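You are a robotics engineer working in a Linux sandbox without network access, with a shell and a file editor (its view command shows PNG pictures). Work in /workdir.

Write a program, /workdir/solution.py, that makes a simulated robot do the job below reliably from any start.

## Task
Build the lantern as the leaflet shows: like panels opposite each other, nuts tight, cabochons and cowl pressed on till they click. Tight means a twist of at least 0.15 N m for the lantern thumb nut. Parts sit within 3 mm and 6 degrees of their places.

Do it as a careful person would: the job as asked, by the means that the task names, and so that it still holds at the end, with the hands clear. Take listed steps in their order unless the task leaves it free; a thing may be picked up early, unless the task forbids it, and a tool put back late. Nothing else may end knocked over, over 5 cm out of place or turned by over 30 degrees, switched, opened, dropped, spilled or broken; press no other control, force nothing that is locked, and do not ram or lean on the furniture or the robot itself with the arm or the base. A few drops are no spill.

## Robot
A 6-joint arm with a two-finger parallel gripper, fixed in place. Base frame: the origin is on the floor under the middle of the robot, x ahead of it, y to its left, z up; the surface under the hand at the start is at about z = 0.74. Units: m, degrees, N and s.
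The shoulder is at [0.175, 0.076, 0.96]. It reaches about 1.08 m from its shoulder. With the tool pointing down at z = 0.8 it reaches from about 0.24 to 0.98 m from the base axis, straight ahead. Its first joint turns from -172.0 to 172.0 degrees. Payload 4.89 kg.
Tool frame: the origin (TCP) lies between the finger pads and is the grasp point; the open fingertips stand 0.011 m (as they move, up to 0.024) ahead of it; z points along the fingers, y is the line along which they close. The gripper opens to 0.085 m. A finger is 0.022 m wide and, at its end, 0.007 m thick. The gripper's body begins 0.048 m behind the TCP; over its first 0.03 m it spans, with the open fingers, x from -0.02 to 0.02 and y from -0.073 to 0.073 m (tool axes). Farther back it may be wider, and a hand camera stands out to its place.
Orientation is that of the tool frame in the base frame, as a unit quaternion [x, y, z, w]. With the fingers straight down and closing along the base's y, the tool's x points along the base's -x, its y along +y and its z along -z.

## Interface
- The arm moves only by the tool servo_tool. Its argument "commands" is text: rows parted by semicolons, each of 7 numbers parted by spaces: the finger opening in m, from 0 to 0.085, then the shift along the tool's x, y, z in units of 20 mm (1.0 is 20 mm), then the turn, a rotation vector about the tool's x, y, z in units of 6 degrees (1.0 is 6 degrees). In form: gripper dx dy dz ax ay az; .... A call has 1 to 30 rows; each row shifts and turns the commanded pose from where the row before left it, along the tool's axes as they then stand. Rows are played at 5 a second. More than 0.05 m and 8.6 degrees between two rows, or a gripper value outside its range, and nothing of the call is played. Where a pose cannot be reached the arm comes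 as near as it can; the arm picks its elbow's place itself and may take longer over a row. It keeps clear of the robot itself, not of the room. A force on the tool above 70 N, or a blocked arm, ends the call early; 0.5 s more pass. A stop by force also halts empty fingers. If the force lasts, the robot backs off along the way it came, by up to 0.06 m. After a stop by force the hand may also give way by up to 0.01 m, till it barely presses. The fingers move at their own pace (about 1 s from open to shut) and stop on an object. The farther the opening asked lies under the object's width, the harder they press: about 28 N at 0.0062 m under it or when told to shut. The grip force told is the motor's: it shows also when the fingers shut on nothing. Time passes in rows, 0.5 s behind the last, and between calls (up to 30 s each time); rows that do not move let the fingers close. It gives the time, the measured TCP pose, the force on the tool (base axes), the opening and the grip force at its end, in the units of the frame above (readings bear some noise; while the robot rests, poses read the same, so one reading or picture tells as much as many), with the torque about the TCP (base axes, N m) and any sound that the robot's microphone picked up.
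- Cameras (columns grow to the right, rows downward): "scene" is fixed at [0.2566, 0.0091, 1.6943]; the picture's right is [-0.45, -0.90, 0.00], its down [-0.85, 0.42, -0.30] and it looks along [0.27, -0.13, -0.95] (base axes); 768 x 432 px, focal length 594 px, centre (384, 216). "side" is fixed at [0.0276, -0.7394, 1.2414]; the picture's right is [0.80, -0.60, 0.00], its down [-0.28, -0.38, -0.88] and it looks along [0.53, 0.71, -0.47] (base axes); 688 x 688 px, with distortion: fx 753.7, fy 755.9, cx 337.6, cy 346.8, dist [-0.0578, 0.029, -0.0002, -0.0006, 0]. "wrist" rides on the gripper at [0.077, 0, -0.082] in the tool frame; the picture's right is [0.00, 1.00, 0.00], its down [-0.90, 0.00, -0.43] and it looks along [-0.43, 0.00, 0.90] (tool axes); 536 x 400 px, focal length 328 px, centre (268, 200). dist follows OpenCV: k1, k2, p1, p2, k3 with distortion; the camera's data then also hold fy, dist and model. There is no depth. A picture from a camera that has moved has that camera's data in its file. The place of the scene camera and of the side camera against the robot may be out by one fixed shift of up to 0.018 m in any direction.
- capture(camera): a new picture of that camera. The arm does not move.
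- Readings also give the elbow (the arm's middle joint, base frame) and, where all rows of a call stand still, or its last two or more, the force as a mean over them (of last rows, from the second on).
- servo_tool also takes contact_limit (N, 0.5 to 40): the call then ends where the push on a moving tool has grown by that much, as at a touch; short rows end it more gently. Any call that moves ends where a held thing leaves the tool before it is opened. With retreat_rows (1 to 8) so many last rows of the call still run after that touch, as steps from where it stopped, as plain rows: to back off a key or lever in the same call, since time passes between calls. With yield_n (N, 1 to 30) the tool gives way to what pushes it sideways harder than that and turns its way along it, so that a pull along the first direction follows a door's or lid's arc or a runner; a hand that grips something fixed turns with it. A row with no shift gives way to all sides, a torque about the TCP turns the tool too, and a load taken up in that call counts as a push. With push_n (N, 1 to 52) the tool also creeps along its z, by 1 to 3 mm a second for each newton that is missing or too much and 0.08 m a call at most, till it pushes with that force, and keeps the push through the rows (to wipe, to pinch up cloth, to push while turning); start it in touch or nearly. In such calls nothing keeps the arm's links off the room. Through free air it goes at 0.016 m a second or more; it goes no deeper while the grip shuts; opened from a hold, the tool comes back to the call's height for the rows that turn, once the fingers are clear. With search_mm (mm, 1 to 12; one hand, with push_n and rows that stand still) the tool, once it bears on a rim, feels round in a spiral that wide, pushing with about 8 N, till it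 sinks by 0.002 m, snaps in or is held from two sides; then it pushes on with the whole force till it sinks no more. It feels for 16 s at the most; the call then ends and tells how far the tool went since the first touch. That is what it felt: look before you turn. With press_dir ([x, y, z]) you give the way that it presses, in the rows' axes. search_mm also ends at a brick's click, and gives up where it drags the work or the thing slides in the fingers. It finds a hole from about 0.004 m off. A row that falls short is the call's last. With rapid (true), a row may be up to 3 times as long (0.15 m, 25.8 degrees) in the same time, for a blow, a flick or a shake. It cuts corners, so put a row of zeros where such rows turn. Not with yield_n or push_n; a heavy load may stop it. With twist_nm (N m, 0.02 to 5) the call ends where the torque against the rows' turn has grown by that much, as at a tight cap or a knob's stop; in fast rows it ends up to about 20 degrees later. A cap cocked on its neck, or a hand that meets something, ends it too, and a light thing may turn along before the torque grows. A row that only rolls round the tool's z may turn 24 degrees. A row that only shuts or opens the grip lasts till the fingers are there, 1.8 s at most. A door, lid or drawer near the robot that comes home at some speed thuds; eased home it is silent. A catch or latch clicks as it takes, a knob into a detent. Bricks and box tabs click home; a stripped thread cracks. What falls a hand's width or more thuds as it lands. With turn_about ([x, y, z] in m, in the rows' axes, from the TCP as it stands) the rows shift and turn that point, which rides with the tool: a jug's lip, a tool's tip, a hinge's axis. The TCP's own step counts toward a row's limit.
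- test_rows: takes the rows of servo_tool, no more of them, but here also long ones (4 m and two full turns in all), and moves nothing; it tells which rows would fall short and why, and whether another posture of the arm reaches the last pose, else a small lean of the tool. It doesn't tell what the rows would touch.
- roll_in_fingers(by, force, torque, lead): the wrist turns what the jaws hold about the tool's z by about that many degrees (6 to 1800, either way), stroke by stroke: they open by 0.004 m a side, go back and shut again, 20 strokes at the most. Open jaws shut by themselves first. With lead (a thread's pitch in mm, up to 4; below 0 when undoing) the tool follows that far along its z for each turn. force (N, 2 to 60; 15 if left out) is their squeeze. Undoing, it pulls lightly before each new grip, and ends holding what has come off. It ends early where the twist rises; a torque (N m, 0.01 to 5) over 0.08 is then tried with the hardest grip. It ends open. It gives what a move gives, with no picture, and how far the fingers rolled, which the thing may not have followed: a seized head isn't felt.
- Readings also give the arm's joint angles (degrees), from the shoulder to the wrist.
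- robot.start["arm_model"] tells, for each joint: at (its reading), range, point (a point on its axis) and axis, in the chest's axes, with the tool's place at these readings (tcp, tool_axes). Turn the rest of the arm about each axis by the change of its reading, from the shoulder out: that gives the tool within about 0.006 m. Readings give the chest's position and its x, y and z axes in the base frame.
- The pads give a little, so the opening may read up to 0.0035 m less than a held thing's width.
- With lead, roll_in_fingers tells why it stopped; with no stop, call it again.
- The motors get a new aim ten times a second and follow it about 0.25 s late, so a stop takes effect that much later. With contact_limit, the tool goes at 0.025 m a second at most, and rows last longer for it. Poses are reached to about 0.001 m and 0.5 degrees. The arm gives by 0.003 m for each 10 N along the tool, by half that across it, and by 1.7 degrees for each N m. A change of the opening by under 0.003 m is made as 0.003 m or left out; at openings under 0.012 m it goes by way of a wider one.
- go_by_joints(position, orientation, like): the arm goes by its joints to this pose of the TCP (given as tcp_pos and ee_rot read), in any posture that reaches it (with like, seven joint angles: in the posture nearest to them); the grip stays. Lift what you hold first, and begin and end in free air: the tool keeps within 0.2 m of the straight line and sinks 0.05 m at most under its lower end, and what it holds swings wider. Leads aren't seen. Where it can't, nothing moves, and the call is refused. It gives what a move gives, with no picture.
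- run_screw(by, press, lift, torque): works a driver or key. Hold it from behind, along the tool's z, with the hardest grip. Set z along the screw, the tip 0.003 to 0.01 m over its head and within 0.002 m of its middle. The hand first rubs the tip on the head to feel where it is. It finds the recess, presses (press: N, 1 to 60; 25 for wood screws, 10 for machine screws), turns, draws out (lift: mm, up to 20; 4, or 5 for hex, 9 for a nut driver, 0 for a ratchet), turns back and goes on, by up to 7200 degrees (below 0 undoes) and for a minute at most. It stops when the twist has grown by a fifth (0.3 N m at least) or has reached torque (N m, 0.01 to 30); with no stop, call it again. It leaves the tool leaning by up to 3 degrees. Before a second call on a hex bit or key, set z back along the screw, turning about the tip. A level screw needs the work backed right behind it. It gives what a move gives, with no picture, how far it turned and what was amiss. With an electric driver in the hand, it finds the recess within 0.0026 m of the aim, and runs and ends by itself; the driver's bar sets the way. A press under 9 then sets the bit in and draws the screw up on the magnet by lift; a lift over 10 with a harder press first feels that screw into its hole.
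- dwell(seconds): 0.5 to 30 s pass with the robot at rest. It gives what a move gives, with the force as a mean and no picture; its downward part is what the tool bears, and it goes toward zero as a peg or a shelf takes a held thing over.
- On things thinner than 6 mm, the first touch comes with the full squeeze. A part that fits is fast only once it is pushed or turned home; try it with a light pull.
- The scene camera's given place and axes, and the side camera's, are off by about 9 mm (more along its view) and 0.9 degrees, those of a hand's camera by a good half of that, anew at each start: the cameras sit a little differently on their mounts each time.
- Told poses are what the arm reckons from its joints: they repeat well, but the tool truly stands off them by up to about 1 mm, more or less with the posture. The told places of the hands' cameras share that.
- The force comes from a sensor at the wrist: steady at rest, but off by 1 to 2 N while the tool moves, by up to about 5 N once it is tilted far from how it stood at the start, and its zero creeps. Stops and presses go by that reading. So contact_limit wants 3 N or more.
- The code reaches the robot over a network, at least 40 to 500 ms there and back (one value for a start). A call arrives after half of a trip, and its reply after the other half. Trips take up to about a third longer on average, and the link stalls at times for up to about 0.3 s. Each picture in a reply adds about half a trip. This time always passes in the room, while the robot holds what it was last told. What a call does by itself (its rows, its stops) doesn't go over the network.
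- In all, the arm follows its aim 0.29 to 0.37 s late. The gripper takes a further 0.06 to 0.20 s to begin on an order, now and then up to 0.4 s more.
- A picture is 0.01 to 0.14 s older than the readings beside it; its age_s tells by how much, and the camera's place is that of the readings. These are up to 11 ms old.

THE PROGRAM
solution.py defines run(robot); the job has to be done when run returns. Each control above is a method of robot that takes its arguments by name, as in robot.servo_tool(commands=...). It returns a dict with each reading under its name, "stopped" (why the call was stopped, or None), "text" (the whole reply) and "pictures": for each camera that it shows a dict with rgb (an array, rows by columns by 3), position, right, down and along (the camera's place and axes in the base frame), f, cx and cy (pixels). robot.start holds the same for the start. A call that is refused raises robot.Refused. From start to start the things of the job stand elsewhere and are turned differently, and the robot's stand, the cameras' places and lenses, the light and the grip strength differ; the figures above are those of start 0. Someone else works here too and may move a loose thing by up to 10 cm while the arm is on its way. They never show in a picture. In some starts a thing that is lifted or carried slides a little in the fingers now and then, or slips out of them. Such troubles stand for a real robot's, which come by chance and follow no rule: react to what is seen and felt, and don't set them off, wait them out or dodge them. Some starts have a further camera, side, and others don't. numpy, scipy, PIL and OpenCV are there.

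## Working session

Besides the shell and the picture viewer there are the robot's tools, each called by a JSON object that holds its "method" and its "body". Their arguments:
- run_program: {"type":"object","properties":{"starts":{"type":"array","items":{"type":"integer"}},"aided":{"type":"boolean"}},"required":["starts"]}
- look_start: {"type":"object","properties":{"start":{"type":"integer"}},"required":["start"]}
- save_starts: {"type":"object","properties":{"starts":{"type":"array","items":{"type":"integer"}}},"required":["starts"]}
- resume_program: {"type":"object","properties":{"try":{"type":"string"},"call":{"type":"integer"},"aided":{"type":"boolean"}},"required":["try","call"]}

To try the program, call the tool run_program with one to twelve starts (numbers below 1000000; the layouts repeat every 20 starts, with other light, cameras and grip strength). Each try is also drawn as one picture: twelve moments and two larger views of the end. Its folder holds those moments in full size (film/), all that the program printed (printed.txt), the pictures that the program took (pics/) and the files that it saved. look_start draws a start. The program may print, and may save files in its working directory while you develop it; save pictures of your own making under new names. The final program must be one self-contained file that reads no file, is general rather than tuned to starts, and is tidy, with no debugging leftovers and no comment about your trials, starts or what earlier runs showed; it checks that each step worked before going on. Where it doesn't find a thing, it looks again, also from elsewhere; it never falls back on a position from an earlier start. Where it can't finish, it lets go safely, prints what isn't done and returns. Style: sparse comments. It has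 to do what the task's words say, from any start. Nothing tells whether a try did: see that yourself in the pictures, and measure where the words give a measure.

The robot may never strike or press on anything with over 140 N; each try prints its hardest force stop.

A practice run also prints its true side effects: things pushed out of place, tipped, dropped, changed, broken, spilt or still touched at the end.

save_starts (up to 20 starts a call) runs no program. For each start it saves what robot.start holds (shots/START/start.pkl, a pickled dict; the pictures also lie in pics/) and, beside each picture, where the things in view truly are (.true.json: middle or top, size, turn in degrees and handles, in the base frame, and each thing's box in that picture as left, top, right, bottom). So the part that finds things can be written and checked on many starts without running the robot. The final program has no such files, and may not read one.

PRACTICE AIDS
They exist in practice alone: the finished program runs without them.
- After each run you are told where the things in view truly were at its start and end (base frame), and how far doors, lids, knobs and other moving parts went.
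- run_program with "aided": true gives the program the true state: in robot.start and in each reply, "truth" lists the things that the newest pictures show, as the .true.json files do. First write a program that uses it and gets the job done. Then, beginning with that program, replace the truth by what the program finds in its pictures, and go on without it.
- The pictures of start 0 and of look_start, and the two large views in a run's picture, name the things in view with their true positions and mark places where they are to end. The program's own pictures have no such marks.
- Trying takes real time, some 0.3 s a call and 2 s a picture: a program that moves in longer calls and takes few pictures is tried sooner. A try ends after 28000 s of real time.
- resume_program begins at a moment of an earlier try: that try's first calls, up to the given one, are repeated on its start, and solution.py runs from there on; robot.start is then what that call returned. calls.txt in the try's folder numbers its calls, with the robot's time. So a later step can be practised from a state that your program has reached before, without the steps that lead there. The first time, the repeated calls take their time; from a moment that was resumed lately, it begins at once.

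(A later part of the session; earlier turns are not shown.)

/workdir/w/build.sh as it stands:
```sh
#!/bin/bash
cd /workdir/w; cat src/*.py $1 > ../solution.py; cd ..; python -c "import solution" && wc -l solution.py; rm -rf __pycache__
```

{"method": "run_program", "body": {"starts": [83,84,85,86,87,88,89,90,91,92,93,94]}}

```text
start 83: the program ran to its end; ended at 1723 s after 551 calls; force stops 0; side effects: none; picture: runs/057_start83/film.png
truly, at the start (base frame, m): lantern base middle [0.624, -0.242, 0.796], turned 88.0 degrees; grooved post middle [0.714, 0.08, 0.788], turned -95.0 degrees; grooved post middle [0.709, 0.026, 0.788], turned -95.0 degrees; grooved post middle [0.704, -0.028, 0.788], turned -95.0 degrees; grooved post middle [0.699, -0.082, 0.788], turned -95.0 degrees; brass lantern panel middle [0.562, 0.07, 0.785], turned -95.0 degrees; brass lantern panel middle [0.622, -0.05, 0.785], turned -95.0 degrees; copper lantern panel middle [0.552, -0.044, 0.785], turned -95.0 degrees; copper lantern panel middle [0.632, 0.063, 0.785], turned -95.0 degrees; candle cup middle [0.638, -0.554, 0.754], turned -91.0 degrees; tea light middle [0.716, -0.555, 0.762], turned -91.0 degrees; lantern roof middle [0.686, -0.429, 0.765], turned -91.0 degrees; lantern thumb nut middle [0.587, -0.368, 0.761], turned 33.0 degrees; resin cabochon middle [0.505, -0.461, 0.762], turned -9.0 degrees; lantern thumb nut middle [0.6, -0.443, 0.761], turned -178.0 degrees; resin cabochon middle [0.558, -0.447, 0.762], turned -126.0 degrees
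truly, at the end (base frame, m): lantern base middle [0.626, -0.245, 0.796], turned 88.0 degrees; grooved post middle [0.673, -0.202, 0.794], turned -92.0 degrees; grooved post middle [0.669, -0.292, 0.794], turned -92.0 degrees; grooved post middle [0.579, -0.288, 0.794], turned -93.0 degrees; grooved post middle [0.583, -0.198, 0.794], turned -92.0 degrees; brass lantern panel middle [0.625, -0.29, 0.795], turned 178.0 degrees; brass lantern panel middle [0.628, -0.2, 0.795], turned 177.0 degrees; copper lantern panel middle [0.582, -0.243, 0.795], turned -92.0 degrees; copper lantern panel middle [0.672, -0.247, 0.795], turned -92.0 degrees; candle cup middle [0.626, -0.245, 0.776], turned -94.0 degrees; tea light middle [0.625, -0.245, 0.786], turned -94.0 degrees; lantern roof middle [0.627, -0.246, 0.849], turned -93.0 degrees; lantern thumb nut middle [0.583, -0.198, 0.847], turned -3.0 degrees; resin cabochon middle [0.583, -0.244, 0.848], turned -12.0 degrees; lantern thumb nut middle [0.579, -0.288, 0.847], turned 142.0 degrees; resin cabochon middle [0.629, -0.202, 0.848], turned -38.0 degrees
Trying again: stopped in row 7: the held thing left the tool
The lantern is built.

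start 84: the program ran to its end; ended at 1468 s after 508 calls; force stops 0; side effects: none; picture: runs/057_start84/film.png
truly, at the start (base frame, m): lantern base middle [0.463, -0.089, 0.796], turned 25.0 degrees; grooved post middle [0.577, 0.237, 0.788], turned -91.0 degrees; grooved post middle [0.576, 0.183, 0.788], turned -91.0 degrees; grooved post middle [0.575, 0.129, 0.788], turned -91.0 degrees; grooved post middle [0.574, 0.075, 0.788], turned -91.0 degrees; brass lantern panel middle [0.427, 0.216, 0.785], turned -91.0 degrees; brass lantern panel middle [0.495, 0.1, 0.785], turned -91.0 degrees; copper lantern panel middle [0.425, 0.102, 0.785], turned -91.0 degrees; copper lantern panel middle [0.497, 0.214, 0.785], turned -91.0 degrees; candle cup middle [0.492, -0.388, 0.754], turned -90.0 degrees; tea light middle [0.571, -0.361, 0.762], turned 151.0 degrees; lantern roof middle [0.538, -0.262, 0.765], turned -90.0 degrees; lantern thumb nut middle [0.428, -0.214, 0.761], turned -90.0 degrees; resin cabochon middle [0.362, -0.265, 0.762], turned -90.0 degrees; lantern thumb nut middle [0.428, -0.268, 0.761], turned -90.0 degrees; resin cabochon middle [0.362, -0.312, 0.762], turned -90.0 degrees
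truly, at the end (base frame, m): lantern base middle [0.463, -0.087, 0.796], turned 27.0 degrees; grooved post middle [0.524, -0.107, 0.794], turned -64.0 degrees; grooved post middle [0.443, -0.147, 0.794], turned -65.0 degrees; grooved post middle [0.403, -0.067, 0.794], turned -63.0 degrees; grooved post middle [0.484, -0.026, 0.794], turned -64.0 degrees; brass lantern panel middle [0.423, -0.106, 0.795], turned -64.0 degrees; brass lantern panel middle [0.503, -0.067, 0.795], turned -64.0 degrees; copper lantern panel middle [0.444, -0.046, 0.795], turned -154.0 degrees; copper lantern panel middle [0.484, -0.127, 0.795], turned -154.0 degrees; candle cup middle [0.464, -0.087, 0.776], turned -94.0 degrees; tea light middle [0.464, -0.087, 0.786], turned 148.0 degrees; lantern roof middle [0.464, -0.087, 0.849], turned -64.0 degrees; lantern thumb nut middle [0.484, -0.027, 0.847], turned 135.0 degrees; resin cabochon middle [0.503, -0.068, 0.848], turned -94.0 degrees; lantern thumb nut middle [0.403, -0.067, 0.847], turned -145.0 degrees; resin cabochon middle [0.445, -0.048, 0.848], turned 176.0 degrees
Trying again: the thumb nut is not where it was
The lantern is built.

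start 85: the program ran to its end; ended at 1807 s after 662 calls; force stops 0; side effects: none; picture: runs/057_start85/film.png
truly, at the start (base frame, m): lantern base middle [0.525, -0.105, 0.796], turned -74.0 degrees; grooved post middle [0.606, 0.196, 0.788], turned -90.0 degrees; grooved post middle [0.606, 0.142, 0.788], turned -90.0 degrees; grooved post middle [0.606, 0.088, 0.788], turned -90.0 degrees; grooved post middle [0.606, 0.034, 0.788], turned -90.0 degrees; brass lantern panel middle [0.456, 0.172, 0.785], turned -90.0 degrees; brass lantern panel middle [0.526, 0.058, 0.785], turned -90.0 degrees; copper lantern panel middle [0.456, 0.058, 0.785], turned -90.0 degrees; copper lantern panel middle [0.526, 0.172, 0.785], turned -90.0 degrees; candle cup middle [0.542, -0.438, 0.754], turned -90.0 degrees; tea light middle [0.62, -0.438, 0.762], turned -90.0 degrees; lantern roof middle [0.588, -0.312, 0.765], turned -90.0 degrees; lantern thumb nut middle [0.478, -0.264, 0.761], turned -90.0 degrees; resin cabochon middle [0.412, -0.315, 0.762], turned -90.0 degrees; lantern thumb nut middle [0.497, -0.362, 0.761], turned 1.0 degrees; resin cabochon middle [0.412, -0.362, 0.762], turned -90.0 degrees
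truly, at the end (base frame, m): lantern base middle [0.525, -0.105, 0.796], turned -74.0 degrees; grooved post middle [0.581, -0.135, 0.794], turned -74.0 degrees; grooved post middle [0.494, -0.16, 0.794], turned -74.0 degrees; grooved post middle [0.47, -0.073, 0.794], turned -74.0 degrees; grooved post middle [0.556, -0.049, 0.794], turned -73.0 degrees; brass lantern panel middle [0.482, -0.116, 0.795], turned -74.0 degrees; brass lantern panel middle [0.568, -0.092, 0.795], turned -74.0 degrees; copper lantern panel middle [0.513, -0.062, 0.795], turned -164.0 degrees; copper lantern panel middle [0.538, -0.148, 0.795], turned -164.0 degrees; candle cup middle [0.525, -0.104, 0.776], turned -89.0 degrees; tea light middle [0.526, -0.104, 0.786], turned -89.0 degrees; lantern roof middle [0.525, -0.105, 0.849], turned -74.0 degrees; lantern thumb nut middle [0.556, -0.049, 0.847], turned -105.0 degrees; resin cabochon middle [0.568, -0.093, 0.848], turned -88.0 degrees; lantern thumb nut middle [0.58, -0.136, 0.847], turned -26.0 degrees; resin cabochon middle [0.513, -0.062, 0.848], turned -178.0 degrees
Trying again: stopped in row 8: the held thing left the tool
Trying again: the thumb nut is not where it was
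The lantern is built.

start 86: the program ran to its end; ended at 1146 s after 399 calls; force stops 0; side effects: none; picture: runs/057_start86/film.png
truly, at the start (base frame, m): lantern base middle [0.657, -0.122, 0.796], turned 119.0 degrees; grooved post middle [0.689, 0.182, 0.788], turned -94.0 degrees; grooved post middle [0.686, 0.129, 0.788], turned -94.0 degrees; grooved post middle [0.682, 0.075, 0.788], turned -94.0 degrees; grooved post middle [0.679, 0.021, 0.788], turned -94.0 degrees; brass lantern panel middle [0.538, 0.168, 0.785], turned -94.0 degrees; brass lantern panel middle [0.601, 0.05, 0.785], turned -94.0 degrees; copper lantern panel middle [0.531, 0.054, 0.785], turned -94.0 degrees; copper lantern panel middle [0.608, 0.163, 0.785], turned -94.0 degrees; candle cup middle [0.642, -0.438, 0.754], turned -90.0 degrees; tea light middle [0.72, -0.438, 0.762], turned -90.0 degrees; lantern roof middle [0.688, -0.312, 0.765], turned -90.0 degrees; lantern thumb nut middle [0.578, -0.264, 0.761], turned -90.0 degrees; resin cabochon middle [0.512, -0.315, 0.762], turned -90.0 degrees; lantern thumb nut middle [0.52, -0.466, 0.761], turned 175.0 degrees; resin cabochon middle [0.512, -0.362, 0.762], turned -90.0 degrees
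truly, at the end (base frame, m): lantern base middle [0.657, -0.122, 0.796], turned 119.0 degrees; grooved post middle [0.651, -0.144, 0.762], turned -72.0 degrees; grooved post middle [0.639, -0.184, 0.798], turned -115.0 degrees; grooved post middle [0.596, -0.105, 0.794], turned -60.0 degrees; grooved post middle [0.674, -0.061, 0.794], turned -60.0 degrees; brass lantern panel middle [0.606, -0.15, 0.795], turned -80.0 degrees; brass lantern panel middle [0.704, -0.095, 0.795], turned -46.0 degrees; copper lantern panel middle [0.635, -0.082, 0.795], turned -151.0 degrees; copper lantern panel middle [0.676, -0.148, 0.783], turned -117.0 degrees; candle cup middle [0.657, -0.122, 0.776], turned -91.0 degrees; tea light middle [0.656, -0.121, 0.786], turned -95.0 degrees; lantern roof middle [0.688, -0.312, 0.765], turned -90.0 degrees; lantern thumb nut middle [0.578, -0.264, 0.761], turned -90.0 degrees; resin cabochon middle [0.512, -0.315, 0.762], turned -90.0 degrees; lantern thumb nut middle [0.52, -0.466, 0.761], turned 175.0 degrees; resin cabochon middle [0.512, -0.362, 0.762], turned -90.0 degrees
Trying again: stopped in row 5: the held thing left the tool
Trying again: the post is not where it was
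Trying again: stopped in row 4: the held thing left the tool
Trying again: there is no room to take the panel
Trying again: there is no room to take the panel
Trying again: there is no room to take the panel
Trying again: there is no room to take the panel
Trying again: there is no room to take the panel
Trying again: there is no room to take the panel
Trying again: there is no room to take the panel
Trying again: there is no room to take the panel
Trying again: there is no room to take the panel
Stopped: the panel could not be fitted
Not fitted: panel, roof, thumb nut, thumb nut, thumb nut, thumb nut, cabochon, cabochon, cabochon, cabochon, cowl

start 87: the program ran to its end; ended at 669 s after 368 calls; force stops 0; side effects: none; picture: runs/057_start87/film.png
truly, at the start (base frame, m): lantern base middle [0.667, -0.206, 0.796], turned -176.0 degrees; grooved post middle [0.737, 0.087, 0.788], turned -99.0 degrees; grooved post middle [0.728, 0.033, 0.788], turned -99.0 degrees; grooved post middle [0.719, -0.02, 0.788], turned -99.0 degrees; grooved post middle [0.71, -0.073, 0.788], turned -99.0 degrees; brass lantern panel middle [0.585, 0.087, 0.785], turned -99.0 degrees; brass lantern panel middle [0.635, -0.037, 0.785], turned -99.0 degrees; copper lantern panel middle [0.566, -0.025, 0.785], turned -99.0 degrees; copper lantern panel middle [0.654, 0.076, 0.785], turned -99.0 degrees; candle cup middle [0.692, -0.538, 0.754], turned -90.0 degrees; tea light middle [0.774, -0.569, 0.762], turned -35.0 degrees; lantern roof middle [0.738, -0.392, 0.765], turned 109.0 degrees; lantern thumb nut middle [0.628, -0.364, 0.761], turned -90.0 degrees; resin cabochon middle [0.562, -0.415, 0.762], turned -90.0 degrees; lantern thumb nut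 middle [0.633, -0.406, 0.761], turned 46.0 degrees; resin cabochon middle [0.562, -0.462, 0.762], turned -90.0 degrees
truly, at the end (base frame, m): lantern base middle [0.667, -0.206, 0.796], turned -175.0 degrees; grooved post middle [0.715, -0.247, 0.794], turned -84.0 degrees; grooved post middle [0.625, -0.254, 0.794], turned -85.0 degrees; grooved post middle [0.618, -0.164, 0.794], turned -85.0 degrees; grooved post middle [0.708, -0.157, 0.794], turned -86.0 degrees; brass lantern panel middle [0.622, -0.209, 0.795], turned -86.0 degrees; brass lantern panel middle [0.711, -0.202, 0.795], turned -85.0 degrees; copper lantern panel middle [0.663, -0.16, 0.795], turned -176.0 degrees; copper lantern panel middle [0.67, -0.251, 0.795], turned -176.0 degrees; candle cup middle [0.667, -0.206, 0.776], turned -86.0 degrees; tea light middle [0.666, -0.206, 0.786], turned -30.0 degrees; lantern roof middle [0.722, -0.315, 0.765], turned 90.0 degrees; lantern thumb nut middle [0.628, -0.364, 0.761], turned -90.0 degrees; resin cabochon middle [0.562, -0.415, 0.762], turned -90.0 degrees; lantern thumb nut middle [0.633, -0.406, 0.761], turned 46.0 degrees; resin cabochon middle [0.562, -0.462, 0.762], turned -90.0 degrees
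Trying again: stopped in row 6: the held thing left the tool
Trying again: stopped in row 5: the held thing left the tool
Trying again: there is no room to take the roof
Trying again: there is no room to take the roof
Trying again: there is no room to take the roof
Trying again: there is no room to take the roof
Trying again: there is no room to take the roof
Trying again: there is no room to take the roof
Trying again: there is no room to take the roof
Trying again: there is no room to take the roof
Trying again: there is no room to take the roof
Trying again: there is no room to take the roof
Trying again: there is no room to take the roof
Stopped: the roof could not be fitted
Not fitted: roof, thumb nut, thumb nut, thumb nut, thumb nut, cabochon, cabochon, cabochon, cabochon, cowl

start 88: the program ran to its end; ended at 1610 s after 544 calls; force stops 0; side effects: none; picture: runs/057_start88/film.png
truly, at the start (base frame, m): lantern base middle [0.704, -0.262, 0.796], turned -119.0 degrees; grooved post middle [0.745, 0.04, 0.788], turned -96.0 degrees; grooved post middle [0.739, -0.014, 0.788], turned -96.0 degrees; grooved post middle [0.733, -0.067, 0.788], turned -96.0 degrees; grooved post middle [0.727, -0.121, 0.788], turned -96.0 degrees; brass lantern panel middle [0.593, 0.033, 0.785], turned -96.0 degrees; brass lantern panel middle [0.65, -0.088, 0.785], turned -96.0 degrees; copper lantern panel middle [0.58, -0.081, 0.785], turned -96.0 degrees; copper lantern panel middle [0.663, 0.025, 0.785], turned -96.0 degrees; candle cup middle [0.691, -0.586, 0.754], turned -89.0 degrees; tea light middle [0.769, -0.585, 0.762], turned -89.0 degrees; lantern roof middle [0.735, -0.46, 0.765], turned -89.0 degrees; lantern thumb nut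 middle [0.624, -0.413, 0.761], turned -89.0 degrees; resin cabochon middle [0.583, -0.484, 0.762], turned -11.0 degrees; lantern thumb nut middle [0.625, -0.467, 0.761], turned -89.0 degrees; resin cabochon middle [0.572, -0.526, 0.762], turned 71.0 degrees
truly, at the end (base frame, m): lantern base middle [0.704, -0.262, 0.796], turned -119.0 degrees; grooved post middle [0.766, -0.245, 0.794], turned -120.0 degrees; grooved post middle [0.722, -0.324, 0.794], turned -119.0 degrees; grooved post middle [0.643, -0.279, 0.794], turned -119.0 degrees; grooved post middle [0.687, -0.201, 0.794], turned -119.0 degrees; brass lantern panel middle [0.683, -0.301, 0.795], turned -29.0 degrees; brass lantern panel middle [0.727, -0.223, 0.795], turned -29.0 degrees; copper lantern panel middle [0.665, -0.241, 0.795], turned -119.0 degrees; copper lantern panel middle [0.743, -0.285, 0.795], turned -119.0 degrees; candle cup middle [0.705, -0.262, 0.776], turned -88.0 degrees; tea light middle [0.705, -0.262, 0.786], turned -119.0 degrees; lantern roof middle [0.704, -0.263, 0.849], turned -119.0 degrees; lantern thumb nut middle [0.687, -0.201, 0.847], turned -122.0 degrees; resin cabochon middle [0.725, -0.224, 0.848], turned 80.0 degrees; lantern thumb nut middle [0.643, -0.279, 0.847], turned -130.0 degrees; resin cabochon middle [0.665, -0.241, 0.848], turned 61.0 degrees
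Trying again: the cabochon did not come between the fingers
The lantern is built.

start 89: the program ran to its end; ended at 1565 s after 468 calls; force stops 0; side effects: none; picture: runs/057_start89/film.png
truly, at the start (base frame, m): lantern base middle [0.543, -0.076, 0.796], turned -111.0 degrees; grooved post middle [0.579, 0.243, 0.788], turned -97.0 degrees; grooved post middle [0.572, 0.19, 0.788], turned -97.0 degrees; grooved post middle [0.565, 0.136, 0.788], turned -97.0 degrees; grooved post middle [0.559, 0.082, 0.788], turned -97.0 degrees; brass lantern panel middle [0.427, 0.238, 0.785], turned -97.0 degrees; brass lantern panel middle [0.483, 0.116, 0.785], turned -97.0 degrees; copper lantern panel middle [0.413, 0.125, 0.785], turned -97.0 degrees; copper lantern panel middle [0.497, 0.229, 0.785], turned -97.0 degrees; candle cup middle [0.542, -0.383, 0.754], turned -87.0 degrees; tea light middle [0.61, -0.364, 0.762], turned -32.0 degrees; lantern roof middle [0.582, -0.255, 0.765], turned -87.0 degrees; lantern thumb nut middle [0.472, -0.197, 0.761], turned -151.0 degrees; resin cabochon middle [0.441, -0.336, 0.762], turned 81.0 degrees; lantern thumb nut middle [0.473, -0.266, 0.761], turned -87.0 degrees; resin cabochon middle [0.409, -0.313, 0.762], turned -87.0 degrees
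truly, at the end (base frame, m): lantern base middle [0.543, -0.075, 0.796], turned -110.0 degrees; grooved post middle [0.601, -0.048, 0.794], turned -110.0 degrees; grooved post middle [0.57, -0.133, 0.794], turned -111.0 degrees; grooved post middle [0.485, -0.102, 0.794], turned -111.0 degrees; grooved post middle [0.516, -0.017, 0.794], turned -109.0 degrees; brass lantern panel middle [0.528, -0.117, 0.795], turned -20.0 degrees; brass lantern panel middle [0.559, -0.032, 0.795], turned -20.0 degrees; copper lantern panel middle [0.501, -0.059, 0.795], turned -110.0 degrees; copper lantern panel middle [0.586, -0.091, 0.795], turned -110.0 degrees; candle cup middle [0.543, -0.075, 0.776], turned -93.0 degrees; tea light middle [0.543, -0.074, 0.786], turned -37.0 degrees; lantern roof middle [0.544, -0.075, 0.849], turned -110.0 degrees; lantern thumb nut middle [0.516, -0.017, 0.847], turned -162.0 degrees; resin cabochon middle [0.502, -0.06, 0.848], turned 61.0 degrees; lantern thumb nut middle [0.485, -0.102, 0.847], turned -120.0 degrees; resin cabochon middle [0.559, -0.034, 0.848], turned -3.0 degrees
The lantern is built.

start 90: the program ran to its end; ended at 1614 s after 514 calls; force stops 0; side effects: none; picture: runs/057_start90/film.png
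truly, at the start (base frame, m): lantern base middle [0.588, -0.176, 0.796], turned -142.0 degrees; grooved post middle [0.604, 0.146, 0.788], turned -95.0 degrees; grooved post middle [0.599, 0.093, 0.788], turned -95.0 degrees; grooved post middle [0.594, 0.039, 0.788], turned -95.0 degrees; grooved post middle [0.589, -0.015, 0.788], turned -95.0 degrees; brass lantern panel middle [0.453, 0.136, 0.785], turned -95.0 degrees; brass lantern panel middle [0.512, 0.016, 0.785], turned -95.0 degrees; copper lantern panel middle [0.443, 0.023, 0.785], turned -95.0 degrees; copper lantern panel middle [0.523, 0.13, 0.785], turned -95.0 degrees; candle cup middle [0.542, -0.488, 0.754], turned -90.0 degrees; tea light middle [0.62, -0.461, 0.762], turned -27.0 degrees; lantern roof middle [0.588, -0.362, 0.765], turned -90.0 degrees; lantern thumb nut middle [0.478, -0.314, 0.761], turned -90.0 degrees; resin cabochon middle [0.444, -0.438, 0.762], turned 103.0 degrees; lantern thumb nut middle [0.488, -0.378, 0.761], turned -72.0 degrees; resin cabochon middle [0.412, -0.412, 0.762], turned -90.0 degrees
truly, at the end (base frame, m): lantern base middle [0.588, -0.176, 0.796], turned -142.0 degrees; grooved post middle [0.651, -0.183, 0.794], turned -52.0 degrees; grooved post middle [0.581, -0.239, 0.794], turned -51.0 degrees; grooved post middle [0.525, -0.169, 0.794], turned -52.0 degrees; grooved post middle [0.595, -0.113, 0.794], turned -52.0 degrees; brass lantern panel middle [0.552, -0.205, 0.795], turned 129.0 degrees; brass lantern panel middle [0.622, -0.148, 0.795], turned -51.0 degrees; copper lantern panel middle [0.56, -0.141, 0.795], turned -141.0 degrees; copper lantern panel middle [0.616, -0.21, 0.795], turned -141.0 degrees; candle cup middle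 [0.588, -0.176, 0.776], turned -97.0 degrees; tea light middle [0.589, -0.176, 0.786], turned -34.0 degrees; lantern roof middle [0.589, -0.176, 0.849], turned -141.0 degrees; lantern thumb nut middle [0.595, -0.113, 0.847], turned -131.0 degrees; resin cabochon middle [0.561, -0.141, 0.848], turned 5.0 degrees; lantern thumb nut middle [0.525, -0.169, 0.847], turned -111.0 degrees; resin cabochon middle [0.623, -0.148, 0.848], turned -96.0 degrees
Trying again: the tea light is not where it was
Trying again: stopped in row 5: the held thing left the tool
The lantern is built.

start 91: the program ran to its end; ended at 1474 s after 489 calls; force stops 0; side effects: none; picture: runs/057_start91/film.png
truly, at the start (base frame, m): lantern base middle [0.538, -0.128, 0.796], turned -109.0 degrees; grooved post middle [0.556, 0.196, 0.788], turned -90.0 degrees; grooved post middle [0.556, 0.142, 0.788], turned -90.0 degrees; grooved post middle [0.556, 0.088, 0.788], turned -90.0 degrees; grooved post middle [0.556, 0.034, 0.788], turned -90.0 degrees; brass lantern panel middle [0.406, 0.172, 0.785], turned -90.0 degrees; brass lantern panel middle [0.476, 0.058, 0.785], turned -90.0 degrees; copper lantern panel middle [0.406, 0.058, 0.785], turned -90.0 degrees; copper lantern panel middle [0.476, 0.172, 0.785], turned -90.0 degrees; candle cup middle [0.495, -0.44, 0.754], turned -94.0 degrees; tea light middle [0.573, -0.445, 0.762], turned -94.0 degrees; lantern roof middle [0.54, -0.296, 0.765], turned -85.0 degrees; lantern thumb nut middle [0.443, -0.262, 0.761], turned -94.0 degrees; resin cabochon middle [0.4, -0.302, 0.762], turned -18.0 degrees; lantern thumb nut middle [0.439, -0.316, 0.761], turned -94.0 degrees; resin cabochon middle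 [0.37, -0.355, 0.762], turned -94.0 degrees
truly, at the end (base frame, m): lantern base middle [0.537, -0.128, 0.796], turned -108.0 degrees; grooved post middle [0.595, -0.099, 0.794], turned -108.0 degrees; grooved post middle [0.566, -0.185, 0.794], turned -109.0 degrees; grooved post middle [0.481, -0.156, 0.794], turned -108.0 degrees; grooved post middle [0.509, -0.071, 0.794], turned -109.0 degrees; brass lantern panel middle [0.523, -0.17, 0.795], turned -18.0 degrees; brass lantern panel middle [0.551, -0.085, 0.795], turned -18.0 degrees; copper lantern panel middle [0.495, -0.113, 0.795], turned -108.0 degrees; copper lantern panel middle [0.581, -0.143, 0.795], turned -108.0 degrees; candle cup middle [0.538, -0.127, 0.776], turned -97.0 degrees; tea light middle [0.537, -0.127, 0.786], turned -97.0 degrees; lantern roof middle [0.538, -0.128, 0.849], turned -109.0 degrees; lantern thumb nut middle [0.509, -0.071, 0.847], turned -131.0 degrees; resin cabochon middle [0.496, -0.114, 0.848], turned -22.0 degrees; lantern thumb nut middle [0.566, -0.184, 0.847], turned -126.0 degrees; resin cabochon middle [0.524, -0.17, 0.848], turned -7.0 degrees
The lantern is built.

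start 92: the program ran to its end; ended at 1554 s after 537 calls; force stops 0; side effects: none; picture: runs/057_start92/film.png
truly, at the start (base frame, m): lantern base middle [0.465, -0.107, 0.796], turned -84.0 degrees; grooved post middle [0.528, 0.183, 0.788], turned -96.0 degrees; grooved post middle [0.522, 0.13, 0.788], turned -96.0 degrees; grooved post middle [0.517, 0.076, 0.788], turned -96.0 degrees; grooved post middle [0.511, 0.022, 0.788], turned -96.0 degrees; brass lantern panel middle [0.376, 0.175, 0.785], turned -96.0 degrees; brass lantern panel middle [0.435, 0.054, 0.785], turned -96.0 degrees; copper lantern panel middle [0.365, 0.061, 0.785], turned -96.0 degrees; copper lantern panel middle [0.446, 0.168, 0.785], turned -96.0 degrees; candle cup middle [0.492, -0.438, 0.754], turned -90.0 degrees; tea light middle [0.57, -0.438, 0.762], turned -90.0 degrees; lantern roof middle [0.535, -0.287, 0.765], turned 39.0 degrees; lantern thumb nut middle [0.428, -0.264, 0.761], turned -90.0 degrees; resin cabochon middle [0.366, -0.302, 0.762], turned -10.0 degrees; lantern thumb nut middle [0.428, -0.318, 0.761], turned -90.0 degrees; resin cabochon middle [0.362, -0.362, 0.762], turned -90.0 degrees
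truly, at the end (base frame, m): lantern base middle [0.465, -0.107, 0.796], turned -84.0 degrees; grooved post middle [0.514, -0.146, 0.794], turned -84.0 degrees; grooved post middle [0.424, -0.156, 0.794], turned -84.0 degrees; grooved post middle [0.415, -0.066, 0.794], turned -84.0 degrees; grooved post middle [0.505, -0.057, 0.794], turned -84.0 degrees; brass lantern panel middle [0.42, -0.111, 0.795], turned -84.0 degrees; brass lantern panel middle [0.509, -0.101, 0.795], turned -84.0 degrees; copper lantern panel middle [0.46, -0.061, 0.795], turned -174.0 degrees; copper lantern panel middle [0.469, -0.151, 0.795], turned -174.0 degrees; candle cup middle [0.465, -0.106, 0.776], turned -84.0 degrees; tea light middle [0.464, -0.106, 0.786], turned -84.0 degrees; lantern roof middle [0.464, -0.106, 0.849], turned 6.0 degrees; lantern thumb nut middle [0.505, -0.057, 0.847], turned -116.0 degrees; resin cabochon middle [0.508, -0.102, 0.848], turned -4.0 degrees; lantern thumb nut middle [0.415, -0.067, 0.847], turned -119.0 degrees; resin cabochon middle [0.46, -0.063, 0.848], turned -173.0 degrees
The lantern is built.

start 93: the program ran to its end; ended at 1513 s after 497 calls; force stops 0; side effects: none; picture: runs/057_start93/film.png
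truly, at the start (base frame, m): lantern base middle [0.627, -0.269, 0.796], turned -39.0 degrees; grooved post middle [0.651, 0.045, 0.788], turned -95.0 degrees; grooved post middle [0.646, -0.009, 0.788], turned -95.0 degrees; grooved post middle [0.642, -0.063, 0.788], turned -95.0 degrees; grooved post middle [0.637, -0.117, 0.788], turned -95.0 degrees; brass lantern panel middle [0.5, 0.034, 0.785], turned -95.0 degrees; brass lantern panel middle [0.559, -0.085, 0.785], turned -95.0 degrees; copper lantern panel middle [0.49, -0.079, 0.785], turned -95.0 degrees; copper lantern panel middle [0.57, 0.028, 0.785], turned -95.0 degrees; candle cup middle [0.592, -0.595, 0.754], turned -89.0 degrees; tea light middle [0.67, -0.593, 0.762], turned -89.0 degrees; lantern roof middle [0.636, -0.468, 0.765], turned -89.0 degrees; lantern thumb nut middle [0.543, -0.417, 0.761], turned 173.0 degrees; resin cabochon middle [0.46, -0.474, 0.762], turned -89.0 degrees; lantern thumb nut middle [0.514, -0.464, 0.761], turned 54.0 degrees; resin cabochon middle [0.482, -0.508, 0.762], turned -32.0 degrees
truly, at the end (base frame, m): lantern base middle [0.626, -0.269, 0.796], turned -39.0 degrees; grooved post middle [0.69, -0.262, 0.794], turned -129.0 degrees; grooved post middle [0.633, -0.332, 0.794], turned -128.0 degrees; grooved post middle [0.563, -0.276, 0.794], turned -129.0 degrees; grooved post middle [0.62, -0.206, 0.794], turned -129.0 degrees; brass lantern panel middle [0.598, -0.304, 0.795], turned -39.0 degrees; brass lantern panel middle [0.655, -0.234, 0.795], turned -39.0 degrees; copper lantern panel middle [0.591, -0.241, 0.795], turned -129.0 degrees; copper lantern panel middle [0.661, -0.297, 0.795], turned -129.0 degrees; candle cup middle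 [0.626, -0.269, 0.776], turned -83.0 degrees; tea light middle [0.625, -0.269, 0.786], turned -82.0 degrees; lantern roof middle [0.626, -0.269, 0.849], turned -39.0 degrees; lantern thumb nut middle [0.619, -0.205, 0.847], turned 164.0 degrees; resin cabochon middle [0.654, -0.235, 0.848], turned 8.0 degrees; lantern thumb nut middle [0.633, -0.332, 0.847], turned 14.0 degrees; resin cabochon middle [0.592, -0.241, 0.848], turned -26.0 degrees
Trying again: stopped in row 6: the held thing left the tool
The lantern is built.

start 94: the program ran to its end; ended at 1799 s after 562 calls; force stops 0; side effects: none; picture: runs/057_start94/film.png
truly, at the start (base frame, m): lantern base middle [0.693, -0.204, 0.796], turned 175.0 degrees; grooved post middle [0.717, 0.141, 0.788], turned -91.0 degrees; grooved post middle [0.716, 0.087, 0.788], turned -91.0 degrees; grooved post middle [0.715, 0.033, 0.788], turned -91.0 degrees; grooved post middle [0.714, -0.021, 0.788], turned -91.0 degrees; brass lantern panel middle [0.566, 0.119, 0.785], turned -91.0 degrees; brass lantern panel middle [0.635, 0.004, 0.785], turned -91.0 degrees; copper lantern panel middle [0.565, 0.005, 0.785], turned -91.0 degrees; copper lantern panel middle [0.636, 0.118, 0.785], turned -91.0 degrees; candle cup middle [0.641, -0.487, 0.754], turned -89.0 degrees; tea light middle [0.719, -0.486, 0.762], turned -89.0 degrees; lantern roof middle [0.686, -0.361, 0.765], turned -89.0 degrees; lantern thumb nut middle [0.575, -0.314, 0.761], turned -89.0 degrees; resin cabochon middle [0.51, -0.366, 0.762], turned -89.0 degrees; lantern thumb nut middle [0.593, -0.365, 0.761], turned 81.0 degrees; resin cabochon middle [0.533, -0.406, 0.762], turned -56.0 degrees
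truly, at the end (base frame, m): lantern base middle [0.693, -0.204, 0.796], turned 175.0 degrees; grooved post middle [0.741, -0.163, 0.794], turned -95.0 degrees; grooved post middle [0.734, -0.253, 0.794], turned -94.0 degrees; grooved post middle [0.645, -0.246, 0.794], turned -95.0 degrees; grooved post middle [0.652, -0.156, 0.794], turned -95.0 degrees; brass lantern panel middle [0.689, -0.249, 0.795], turned -5.0 degrees; brass lantern panel middle [0.697, -0.159, 0.795], turned -5.0 degrees; copper lantern panel middle [0.649, -0.201, 0.795], turned -95.0 degrees; copper lantern panel middle [0.738, -0.208, 0.795], turned -94.0 degrees; candle cup middle [0.693, -0.204, 0.776], turned -82.0 degrees; tea light middle [0.693, -0.204, 0.786], turned -94.0 degrees; lantern roof middle [0.694, -0.204, 0.849], turned -95.0 degrees; lantern thumb nut middle [0.652, -0.156, 0.847], turned -116.0 degrees; resin cabochon middle [0.697, -0.16, 0.848], turned -4.0 degrees; lantern thumb nut middle [0.734, -0.253, 0.847], turned 42.0 degrees; resin cabochon middle [0.65, -0.2, 0.848], turned -61.0 degrees
Trying again: stopped in row 7: the held thing left the tool
The lantern is built.
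```

View /workdir/runs/057_start86/film.png

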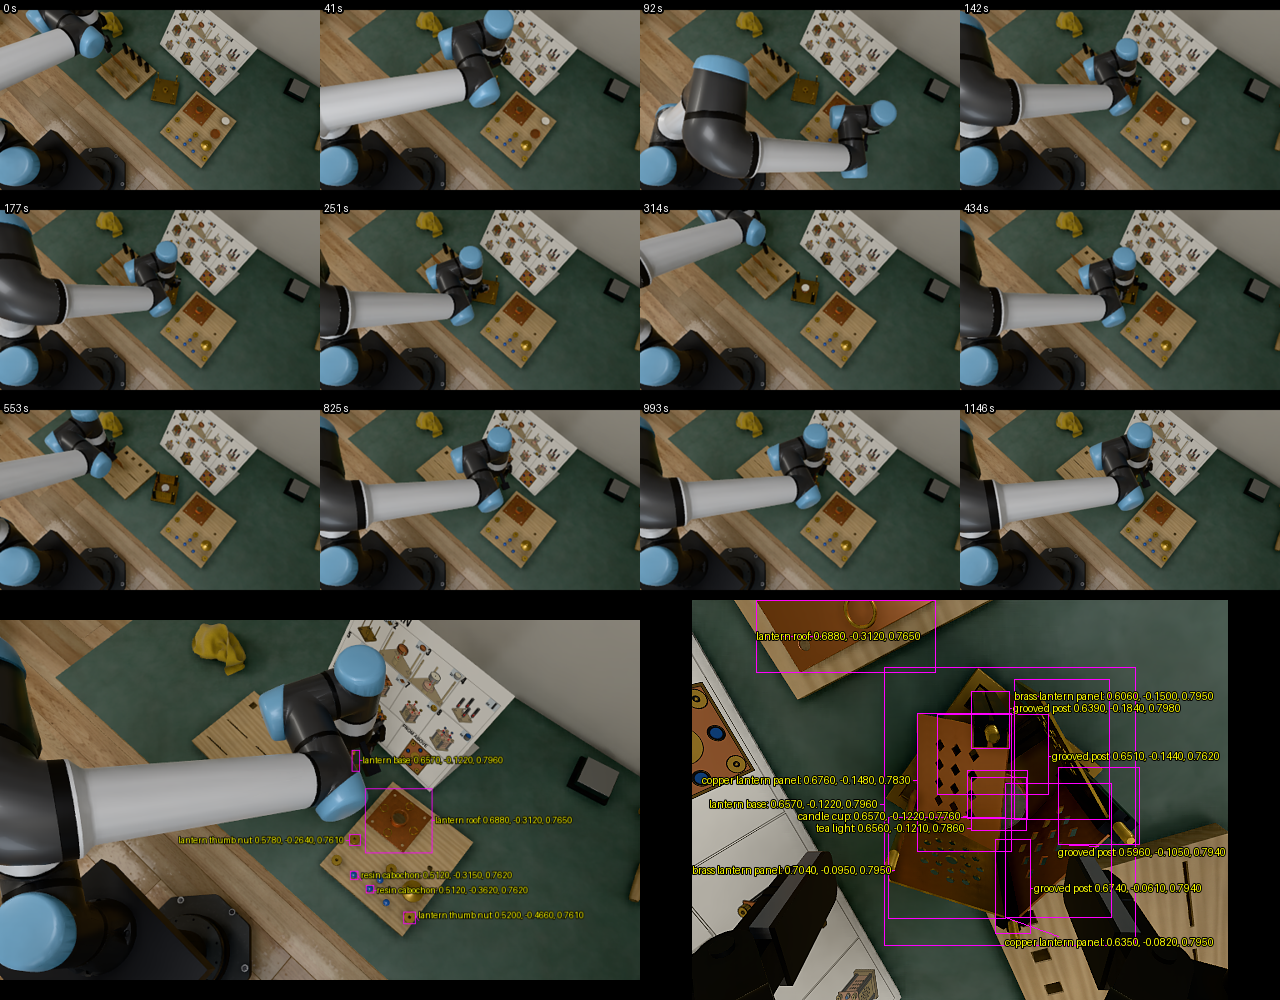

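View /workdir/runs/057_start87/film.png

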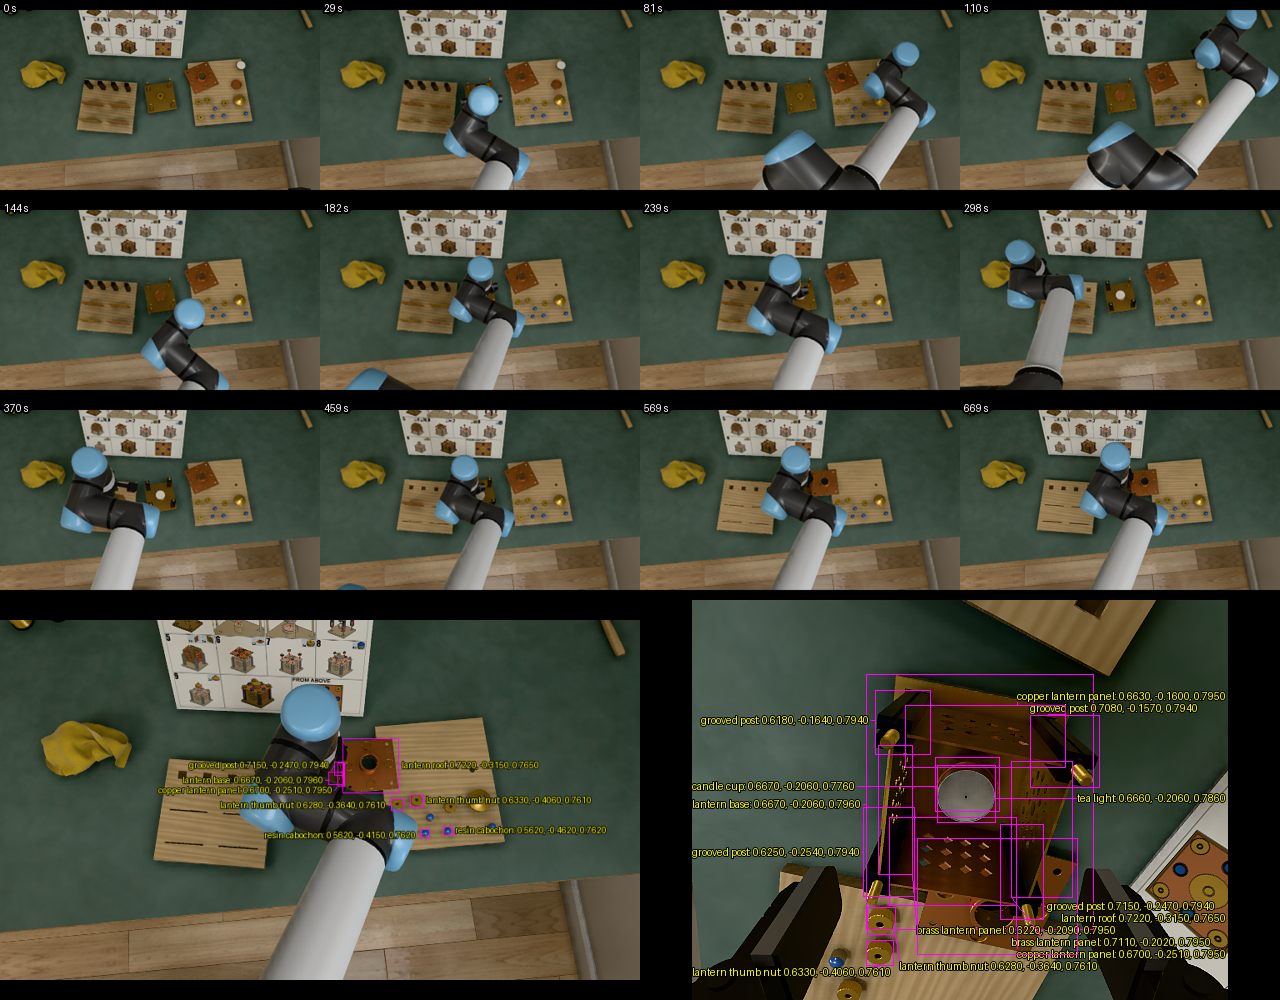

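```bash
cd /workdir/w; ./build.sh
```

```text
2039 solution.py
```

{"method": "run_program", "body": {"starts": [86,87]}}

```text
start 86: the program ran to its end; ended at 2898 s after 1213 calls; force stops 0; side effects: tl stone4 on the floor; picture: runs/058_start86/film.png
truly, at the start (base frame, m): lantern base middle [0.657, -0.122, 0.796], turned 119.0 degrees; grooved post middle [0.689, 0.182, 0.788], turned -94.0 degrees; grooved post middle [0.686, 0.129, 0.788], turned -94.0 degrees; grooved post middle [0.682, 0.075, 0.788], turned -94.0 degrees; grooved post middle [0.679, 0.021, 0.788], turned -94.0 degrees; brass lantern panel middle [0.538, 0.168, 0.785], turned -94.0 degrees; brass lantern panel middle [0.601, 0.05, 0.785], turned -94.0 degrees; copper lantern panel middle [0.531, 0.054, 0.785], turned -94.0 degrees; copper lantern panel middle [0.608, 0.163, 0.785], turned -94.0 degrees; candle cup middle [0.642, -0.438, 0.754], turned -90.0 degrees; tea light middle [0.72, -0.438, 0.762], turned -90.0 degrees; lantern roof middle [0.688, -0.312, 0.765], turned -90.0 degrees; lantern thumb nut middle [0.578, -0.264, 0.761], turned -90.0 degrees; resin cabochon middle [0.512, -0.315, 0.762], turned -90.0 degrees; lantern thumb nut middle [0.52, -0.466, 0.761], turned 175.0 degrees; resin cabochon middle [0.512, -0.362, 0.762], turned -90.0 degrees
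truly, at the end (base frame, m): lantern base middle [0.656, -0.122, 0.796], turned 119.0 degrees; grooved post middle [0.718, -0.139, 0.794], turned -61.0 degrees; grooved post middle [0.639, -0.183, 0.794], turned -151.0 degrees; grooved post middle [0.595, -0.104, 0.794], turned -61.0 degrees; grooved post middle [0.674, -0.06, 0.794], turned -61.0 degrees; brass lantern panel middle [0.617, -0.143, 0.795], turned -61.0 degrees; brass lantern panel middle [0.696, -0.099, 0.795], turned -61.0 degrees; copper lantern panel middle [0.634, -0.082, 0.795], turned -151.0 degrees; copper lantern panel middle [0.679, -0.161, 0.795], turned -151.0 degrees; candle cup middle [0.657, -0.122, 0.776], turned -91.0 degrees; tea light middle [0.656, -0.122, 0.786], turned -91.0 degrees; lantern roof middle [0.657, -0.122, 0.849], turned -61.0 degrees; lantern thumb nut middle [0.674, -0.061, 0.847], turned -110.0 degrees; resin cabochon middle [0.695, -0.1, 0.848], turned -91.0 degrees; lantern thumb nut middle [0.718, -0.139, 0.847], turned 140.0 degrees; resin cabochon middle [0.635, -0.083, 0.848], turned 179.0 degrees
Trying again: the post is not where it was
Trying again: stopped in row 7: the held thing left the tool
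Trying again: the arm did not get there
Trying again: the arm did not get there
Trying again: the arm did not get there
Trying again: the arm did not get there
Trying again: the arm did not get there
Trying again: the arm did not get there
Trying again: the arm did not get there
Trying again: the arm did not get there
Trying again: the arm did not get there
Trying again: the arm did not get there
Trying again: the arm did not get there
Trying again: the arm did not get there
Stopped: the cabochon could not be fitted
Not fitted: cabochon, cowl

start 87: the program ran to its end; ended at 1450 s after 492 calls; force stops 0; side effects: none; picture: runs/058_start87/film.png
truly, at the start (base frame, m): lantern base middle [0.667, -0.206, 0.796], turned -176.0 degrees; grooved post middle [0.737, 0.087, 0.788], turned -99.0 degrees; grooved post middle [0.728, 0.033, 0.788], turned -99.0 degrees; grooved post middle [0.719, -0.02, 0.788], turned -99.0 degrees; grooved post middle [0.71, -0.073, 0.788], turned -99.0 degrees; brass lantern panel middle [0.585, 0.087, 0.785], turned -99.0 degrees; brass lantern panel middle [0.635, -0.037, 0.785], turned -99.0 degrees; copper lantern panel middle [0.566, -0.025, 0.785], turned -99.0 degrees; copper lantern panel middle [0.654, 0.076, 0.785], turned -99.0 degrees; candle cup middle [0.692, -0.538, 0.754], turned -90.0 degrees; tea light middle [0.774, -0.569, 0.762], turned -35.0 degrees; lantern roof middle [0.738, -0.392, 0.765], turned 109.0 degrees; lantern thumb nut middle [0.628, -0.364, 0.761], turned -90.0 degrees; resin cabochon middle [0.562, -0.415, 0.762], turned -90.0 degrees; lantern thumb nut middle [0.633, -0.406, 0.761], turned 46.0 degrees; resin cabochon middle [0.562, -0.462, 0.762], turned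 -90.0 degrees
truly, at the end (base frame, m): lantern base middle [0.667, -0.206, 0.796], turned -176.0 degrees; grooved post middle [0.714, -0.248, 0.794], turned -86.0 degrees; grooved post middle [0.625, -0.254, 0.794], turned -86.0 degrees; grooved post middle [0.618, -0.164, 0.794], turned -86.0 degrees; grooved post middle [0.708, -0.158, 0.794], turned -86.0 degrees; brass lantern panel middle [0.621, -0.209, 0.795], turned -86.0 degrees; brass lantern panel middle [0.711, -0.202, 0.795], turned -86.0 degrees; copper lantern panel middle [0.663, -0.161, 0.795], turned -176.0 degrees; copper lantern panel middle [0.67, -0.251, 0.795], turned -176.0 degrees; candle cup middle [0.667, -0.206, 0.776], turned -87.0 degrees; tea light middle [0.666, -0.206, 0.786], turned -30.0 degrees; lantern roof middle [0.667, -0.206, 0.849], turned 94.0 degrees; lantern thumb nut middle [0.708, -0.158, 0.847], turned -118.0 degrees; resin cabochon middle [0.711, -0.203, 0.848], turned -85.0 degrees; lantern thumb nut middle [0.619, -0.165, 0.847], turned 14.0 degrees; resin cabochon middle [0.623, -0.209, 0.848], turned -74.0 degrees
The lantern is built.
```

```bash
cd /workdir/runs; tail -75 057_start87/calls.txt | awk '{printf "%s:%s:%s ", $1,$2,substr($4,1,3)}'; echo; echo; grep -v '^look\|twist\|way up' 058_start86/log.txt | awk '/SETBACK.*left/{f=1} f' | cut -c1-150 | head -30; grep -B12 'SETBACK.*left' 058_start86/log.txt | cut -c1-150; cat ../w/ann.py
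```

```text
294:556.6:cap 295:559.2:ser 296:561.1:ser 297:562.8:ser 298:562.9:cap 299:565.5:ser 300:565.6:cap 301:568.5:ser 302:568.6:cap 303:571.2:ser 304:573.1:ser 305:574.7:ser 306:574.8:cap 307:577.8:ser 308:577.9:cap 309:580.5:ser 310:580.5:cap 311:583.1:ser 312:585.0:ser 313:586.8:ser 314:586.9:cap 315:589.4:ser 316:589.5:cap 317:592.5:ser 318:592.6:cap 319:595.3:ser 320:597.2:ser 321:598.8:ser 322:598.9:cap 323:601.9:ser 324:602.0:cap 325:604.6:ser 326:604.7:cap 327:607.4:ser 328:609.3:ser 329:610.9:ser 330:611.0:cap 331:613.6:ser 332:613.7:cap 333:616.6:ser 334:616.7:cap 335:619.4:ser 336:621.2:ser 337:622.9:ser 338:623.0:cap 339:625.9:ser 340:626.0:cap 341:628.6:ser 342:628.7:cap 343:631.4:ser 344:633.3:ser 345:635.0:ser 346:635.0:cap 347:637.6:ser 348:637.7:cap 349:640.7:ser 350:640.8:cap 351:643.4:ser 352:645.3:ser 353:646.9:ser 354:647.0:cap 355:650.0:ser 356:650.0:cap 357:652.6:ser 358:652.7:cap 359:655.4:ser 360:657.3:ser 361:659.0:ser 362:659.1:cap 363:661.7:ser 364:661.8:cap 365:664.8:ser 366:664.9:cap 367:667.4:ser 368:669.4:ser 

SETBACK stopped in row 7: the held thing left the tool 1423.2 [ 597.9 -195.   904.3] 0.0
  heard thud, thud
  confirm cabochon [ 512.06 -361.61  753.86] [0.54 0.33 0.02] 0.0 0.0 0.65
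  confirm cabochon [ 511.78 -361.47  753.82] [-0.28  0.14 -0.03] 0.0 0.0 0.64
  at grasp [ 0.42 -0.33  0.23] [30.02 -0.33] 28
  held [ 0.34  0.   30.27] 15.7 31.7
  hold 0.48 0.5 0.49
  lantern [ 656.92 -121.73  753.95] 29.37 [0.39 0.14] 0.09 0.61
  over [ 0.6  -0.12 10.48] [-60.63   0.  ]
  lowered 0.9 [ 0.2  -0.46] [-0.5  0.6  4.6] 
  heard snap
  pushed 17 {} [-0.3  -0.56  1.08] [-4.3  1.8 16.4] snap 
  lantern [ 656.58 -121.85  753.95] 29.5 [-0.33 -0.13] 0.13 0.65
  in place -0.5 0.67 0.67
== cabochon 1474.8
  confirm cabochon [ 511.12 -408.76  753.94] [-0.35  0.3   0.  ] 0.0 0.0 0.66
  confirm cabochon [ 511.31 -409.15  753.93] [ 0.19 -0.39 -0.  ] 0.0 0.0 0.61
  at grasp [ 0.09 -0.35  0.22] [29.91  0.05] 28
  held [-0.07  0.   30.27] 15.7 31.9
  hold 0.46 0.5 0.47
  lantern [ 656.62 -121.7   753.95] 29.21 [0.04 0.16] -0.29 0.64
  over [-0.06 -0.19  9.79] [29.21  0.  ]
  lowered 1.2 [-0.13 -0.3 ] [0.2 0.6 0.8] stopped in row 9: the force on the tool changed by
  heard snap
  pushed 17 {} [ 0.07 -0.7  -1.3 ] [-3.4  2.2 16.5] snap 
  lantern [ 656.65 -121.54  753.95] 29.37 [0.02 0.16] 0.16 0.66
  in place 0.5 0.62 0.62
== cabochon 1513.7
  MISSED [-7.9   7.   -0.25] [-0.6 -0.2 -0.9]
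  MISSED [-8.5   7.1   0.05] [-0.4  0.  -0.8]
  heard snap
  pushed 17 {} [ 0.26 -0.19  1.46] [-4.4  1.7 18.1] snap 
look 60.8
  lantern [ 656.53 -121.87  753.95] 29.28 [-0.13 -0.07] 0.15 0.66
  in place 1.0 0.64 0.63
== cabochon 1401.1
look 27.5
  confirm cabochon [ 541.74 -367.46  753.93] [0.22 0.36 0.01] 0.0 0.0 0.68
look 27.5
  confirm cabochon [ 541.31 -368.12  753.91] [-0.43 -0.65 -0.02] 0.0 0.0 0.62
  at grasp [-0.01  0.82 -0.46] [14.93 -0.  ] 28
  held [ 0.2   0.   29.59] 15.9 31.6
SETBACK stopped in row 7: the held thing left the tool 1423.2 [ 597.9 -195.   904.3] 0.0
# ann.py run [from-pattern] : prints the log with picture file names
import sys,glob,os
r='/workdir/runs/'+sys.argv[1]
pics=sorted(glob.glob(r+'/pics/*_wrist.png'),key=lambda f:int(os.path.basename(f).split('_')[0]))
pics=[p for p in pics if not os.path.basename(p).startswith('000')]
k=0
for l in open(r+'/log.txt'):
    l=l.rstrip()
    if l.startswith('look'):
        l+=' #'+(os.path.basename(pics[k]).split('_')[0] if k<len(pics) else '?'); k+=1
    print(l[:200])
```

```bash
cd /workdir/runs; python ../w/ann.py 058_start86 | awk '/== cabochon 1513/{f=1} f' | cut -c1-150 | head -50; cd 057_start86; ls pics | grep wrist.png | tr '\n' ' ' | sed 's/_wrist.png//g' | cut -c1-500
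```

```text
== cabochon 1513.7
look 85.3 #525
look 85.3 #527
look 85.3 #529
look 85.3 #531
look 85.3 #533
look 85.3 #535
look 85.3 #537
look 85.3 #541
look 85.3 #543
look 85.3 #545
look 85.3 #547
look 85.3 #549
look 85.3 #551
look 85.3 #553
look 85.3 #556
look 85.3 #558
look 85.3 #560
look 85.3 #562
look 85.3 #564
look 85.3 #566
look 85.3 #568
  MISSED [-7.9   7.   -0.25] [-0.6 -0.2 -0.9]
  MISSED [-8.5   7.1   0.05] [-0.4  0.  -0.8]
SETBACK the arm did not get there 1612.2 [ 420.1 -449.  1079.2] 85.3
look 85.3 #577
look 85.3 #579
look 85.3 #581
look 85.3 #583
look 85.3 #586
look 85.3 #588
look 85.3 #590
look 85.3 #593
look 85.3 #595
look 85.3 #597
look 85.3 #599
look 85.3 #601
look 85.3 #603
look 85.3 #605
look 85.3 #608
look 85.3 #610
look 85.3 #612
look 85.3 #614
look 85.3 #616
look 85.3 #618
look 85.3 #620
look 85.3 #623
look 85.3 #625
look 85.3 #627
look 85.3 #630
000 003 006 008 011 013 016 018 021 023 026 028 031 034 037 048 051 053 056 058 067 076 078 081 090 098 100 103 111 120 123 125 133 142 144 146 154 164 166 169 173 176 178 180 182 190 199 201 203 212 221 223 225 234 243 245 247 256 264 267 269 279 281 284 286 288 290 293 295 303 312 314 316 318 320 322 324 327 329 331 341 344 347 353 355 357 359 361 363 365 367 369 371 374 376 378 383 385 387 391 394 396 400 402 404 409 411 413 417 419 422 426 428 430 435 437 439 443 445 447 
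```

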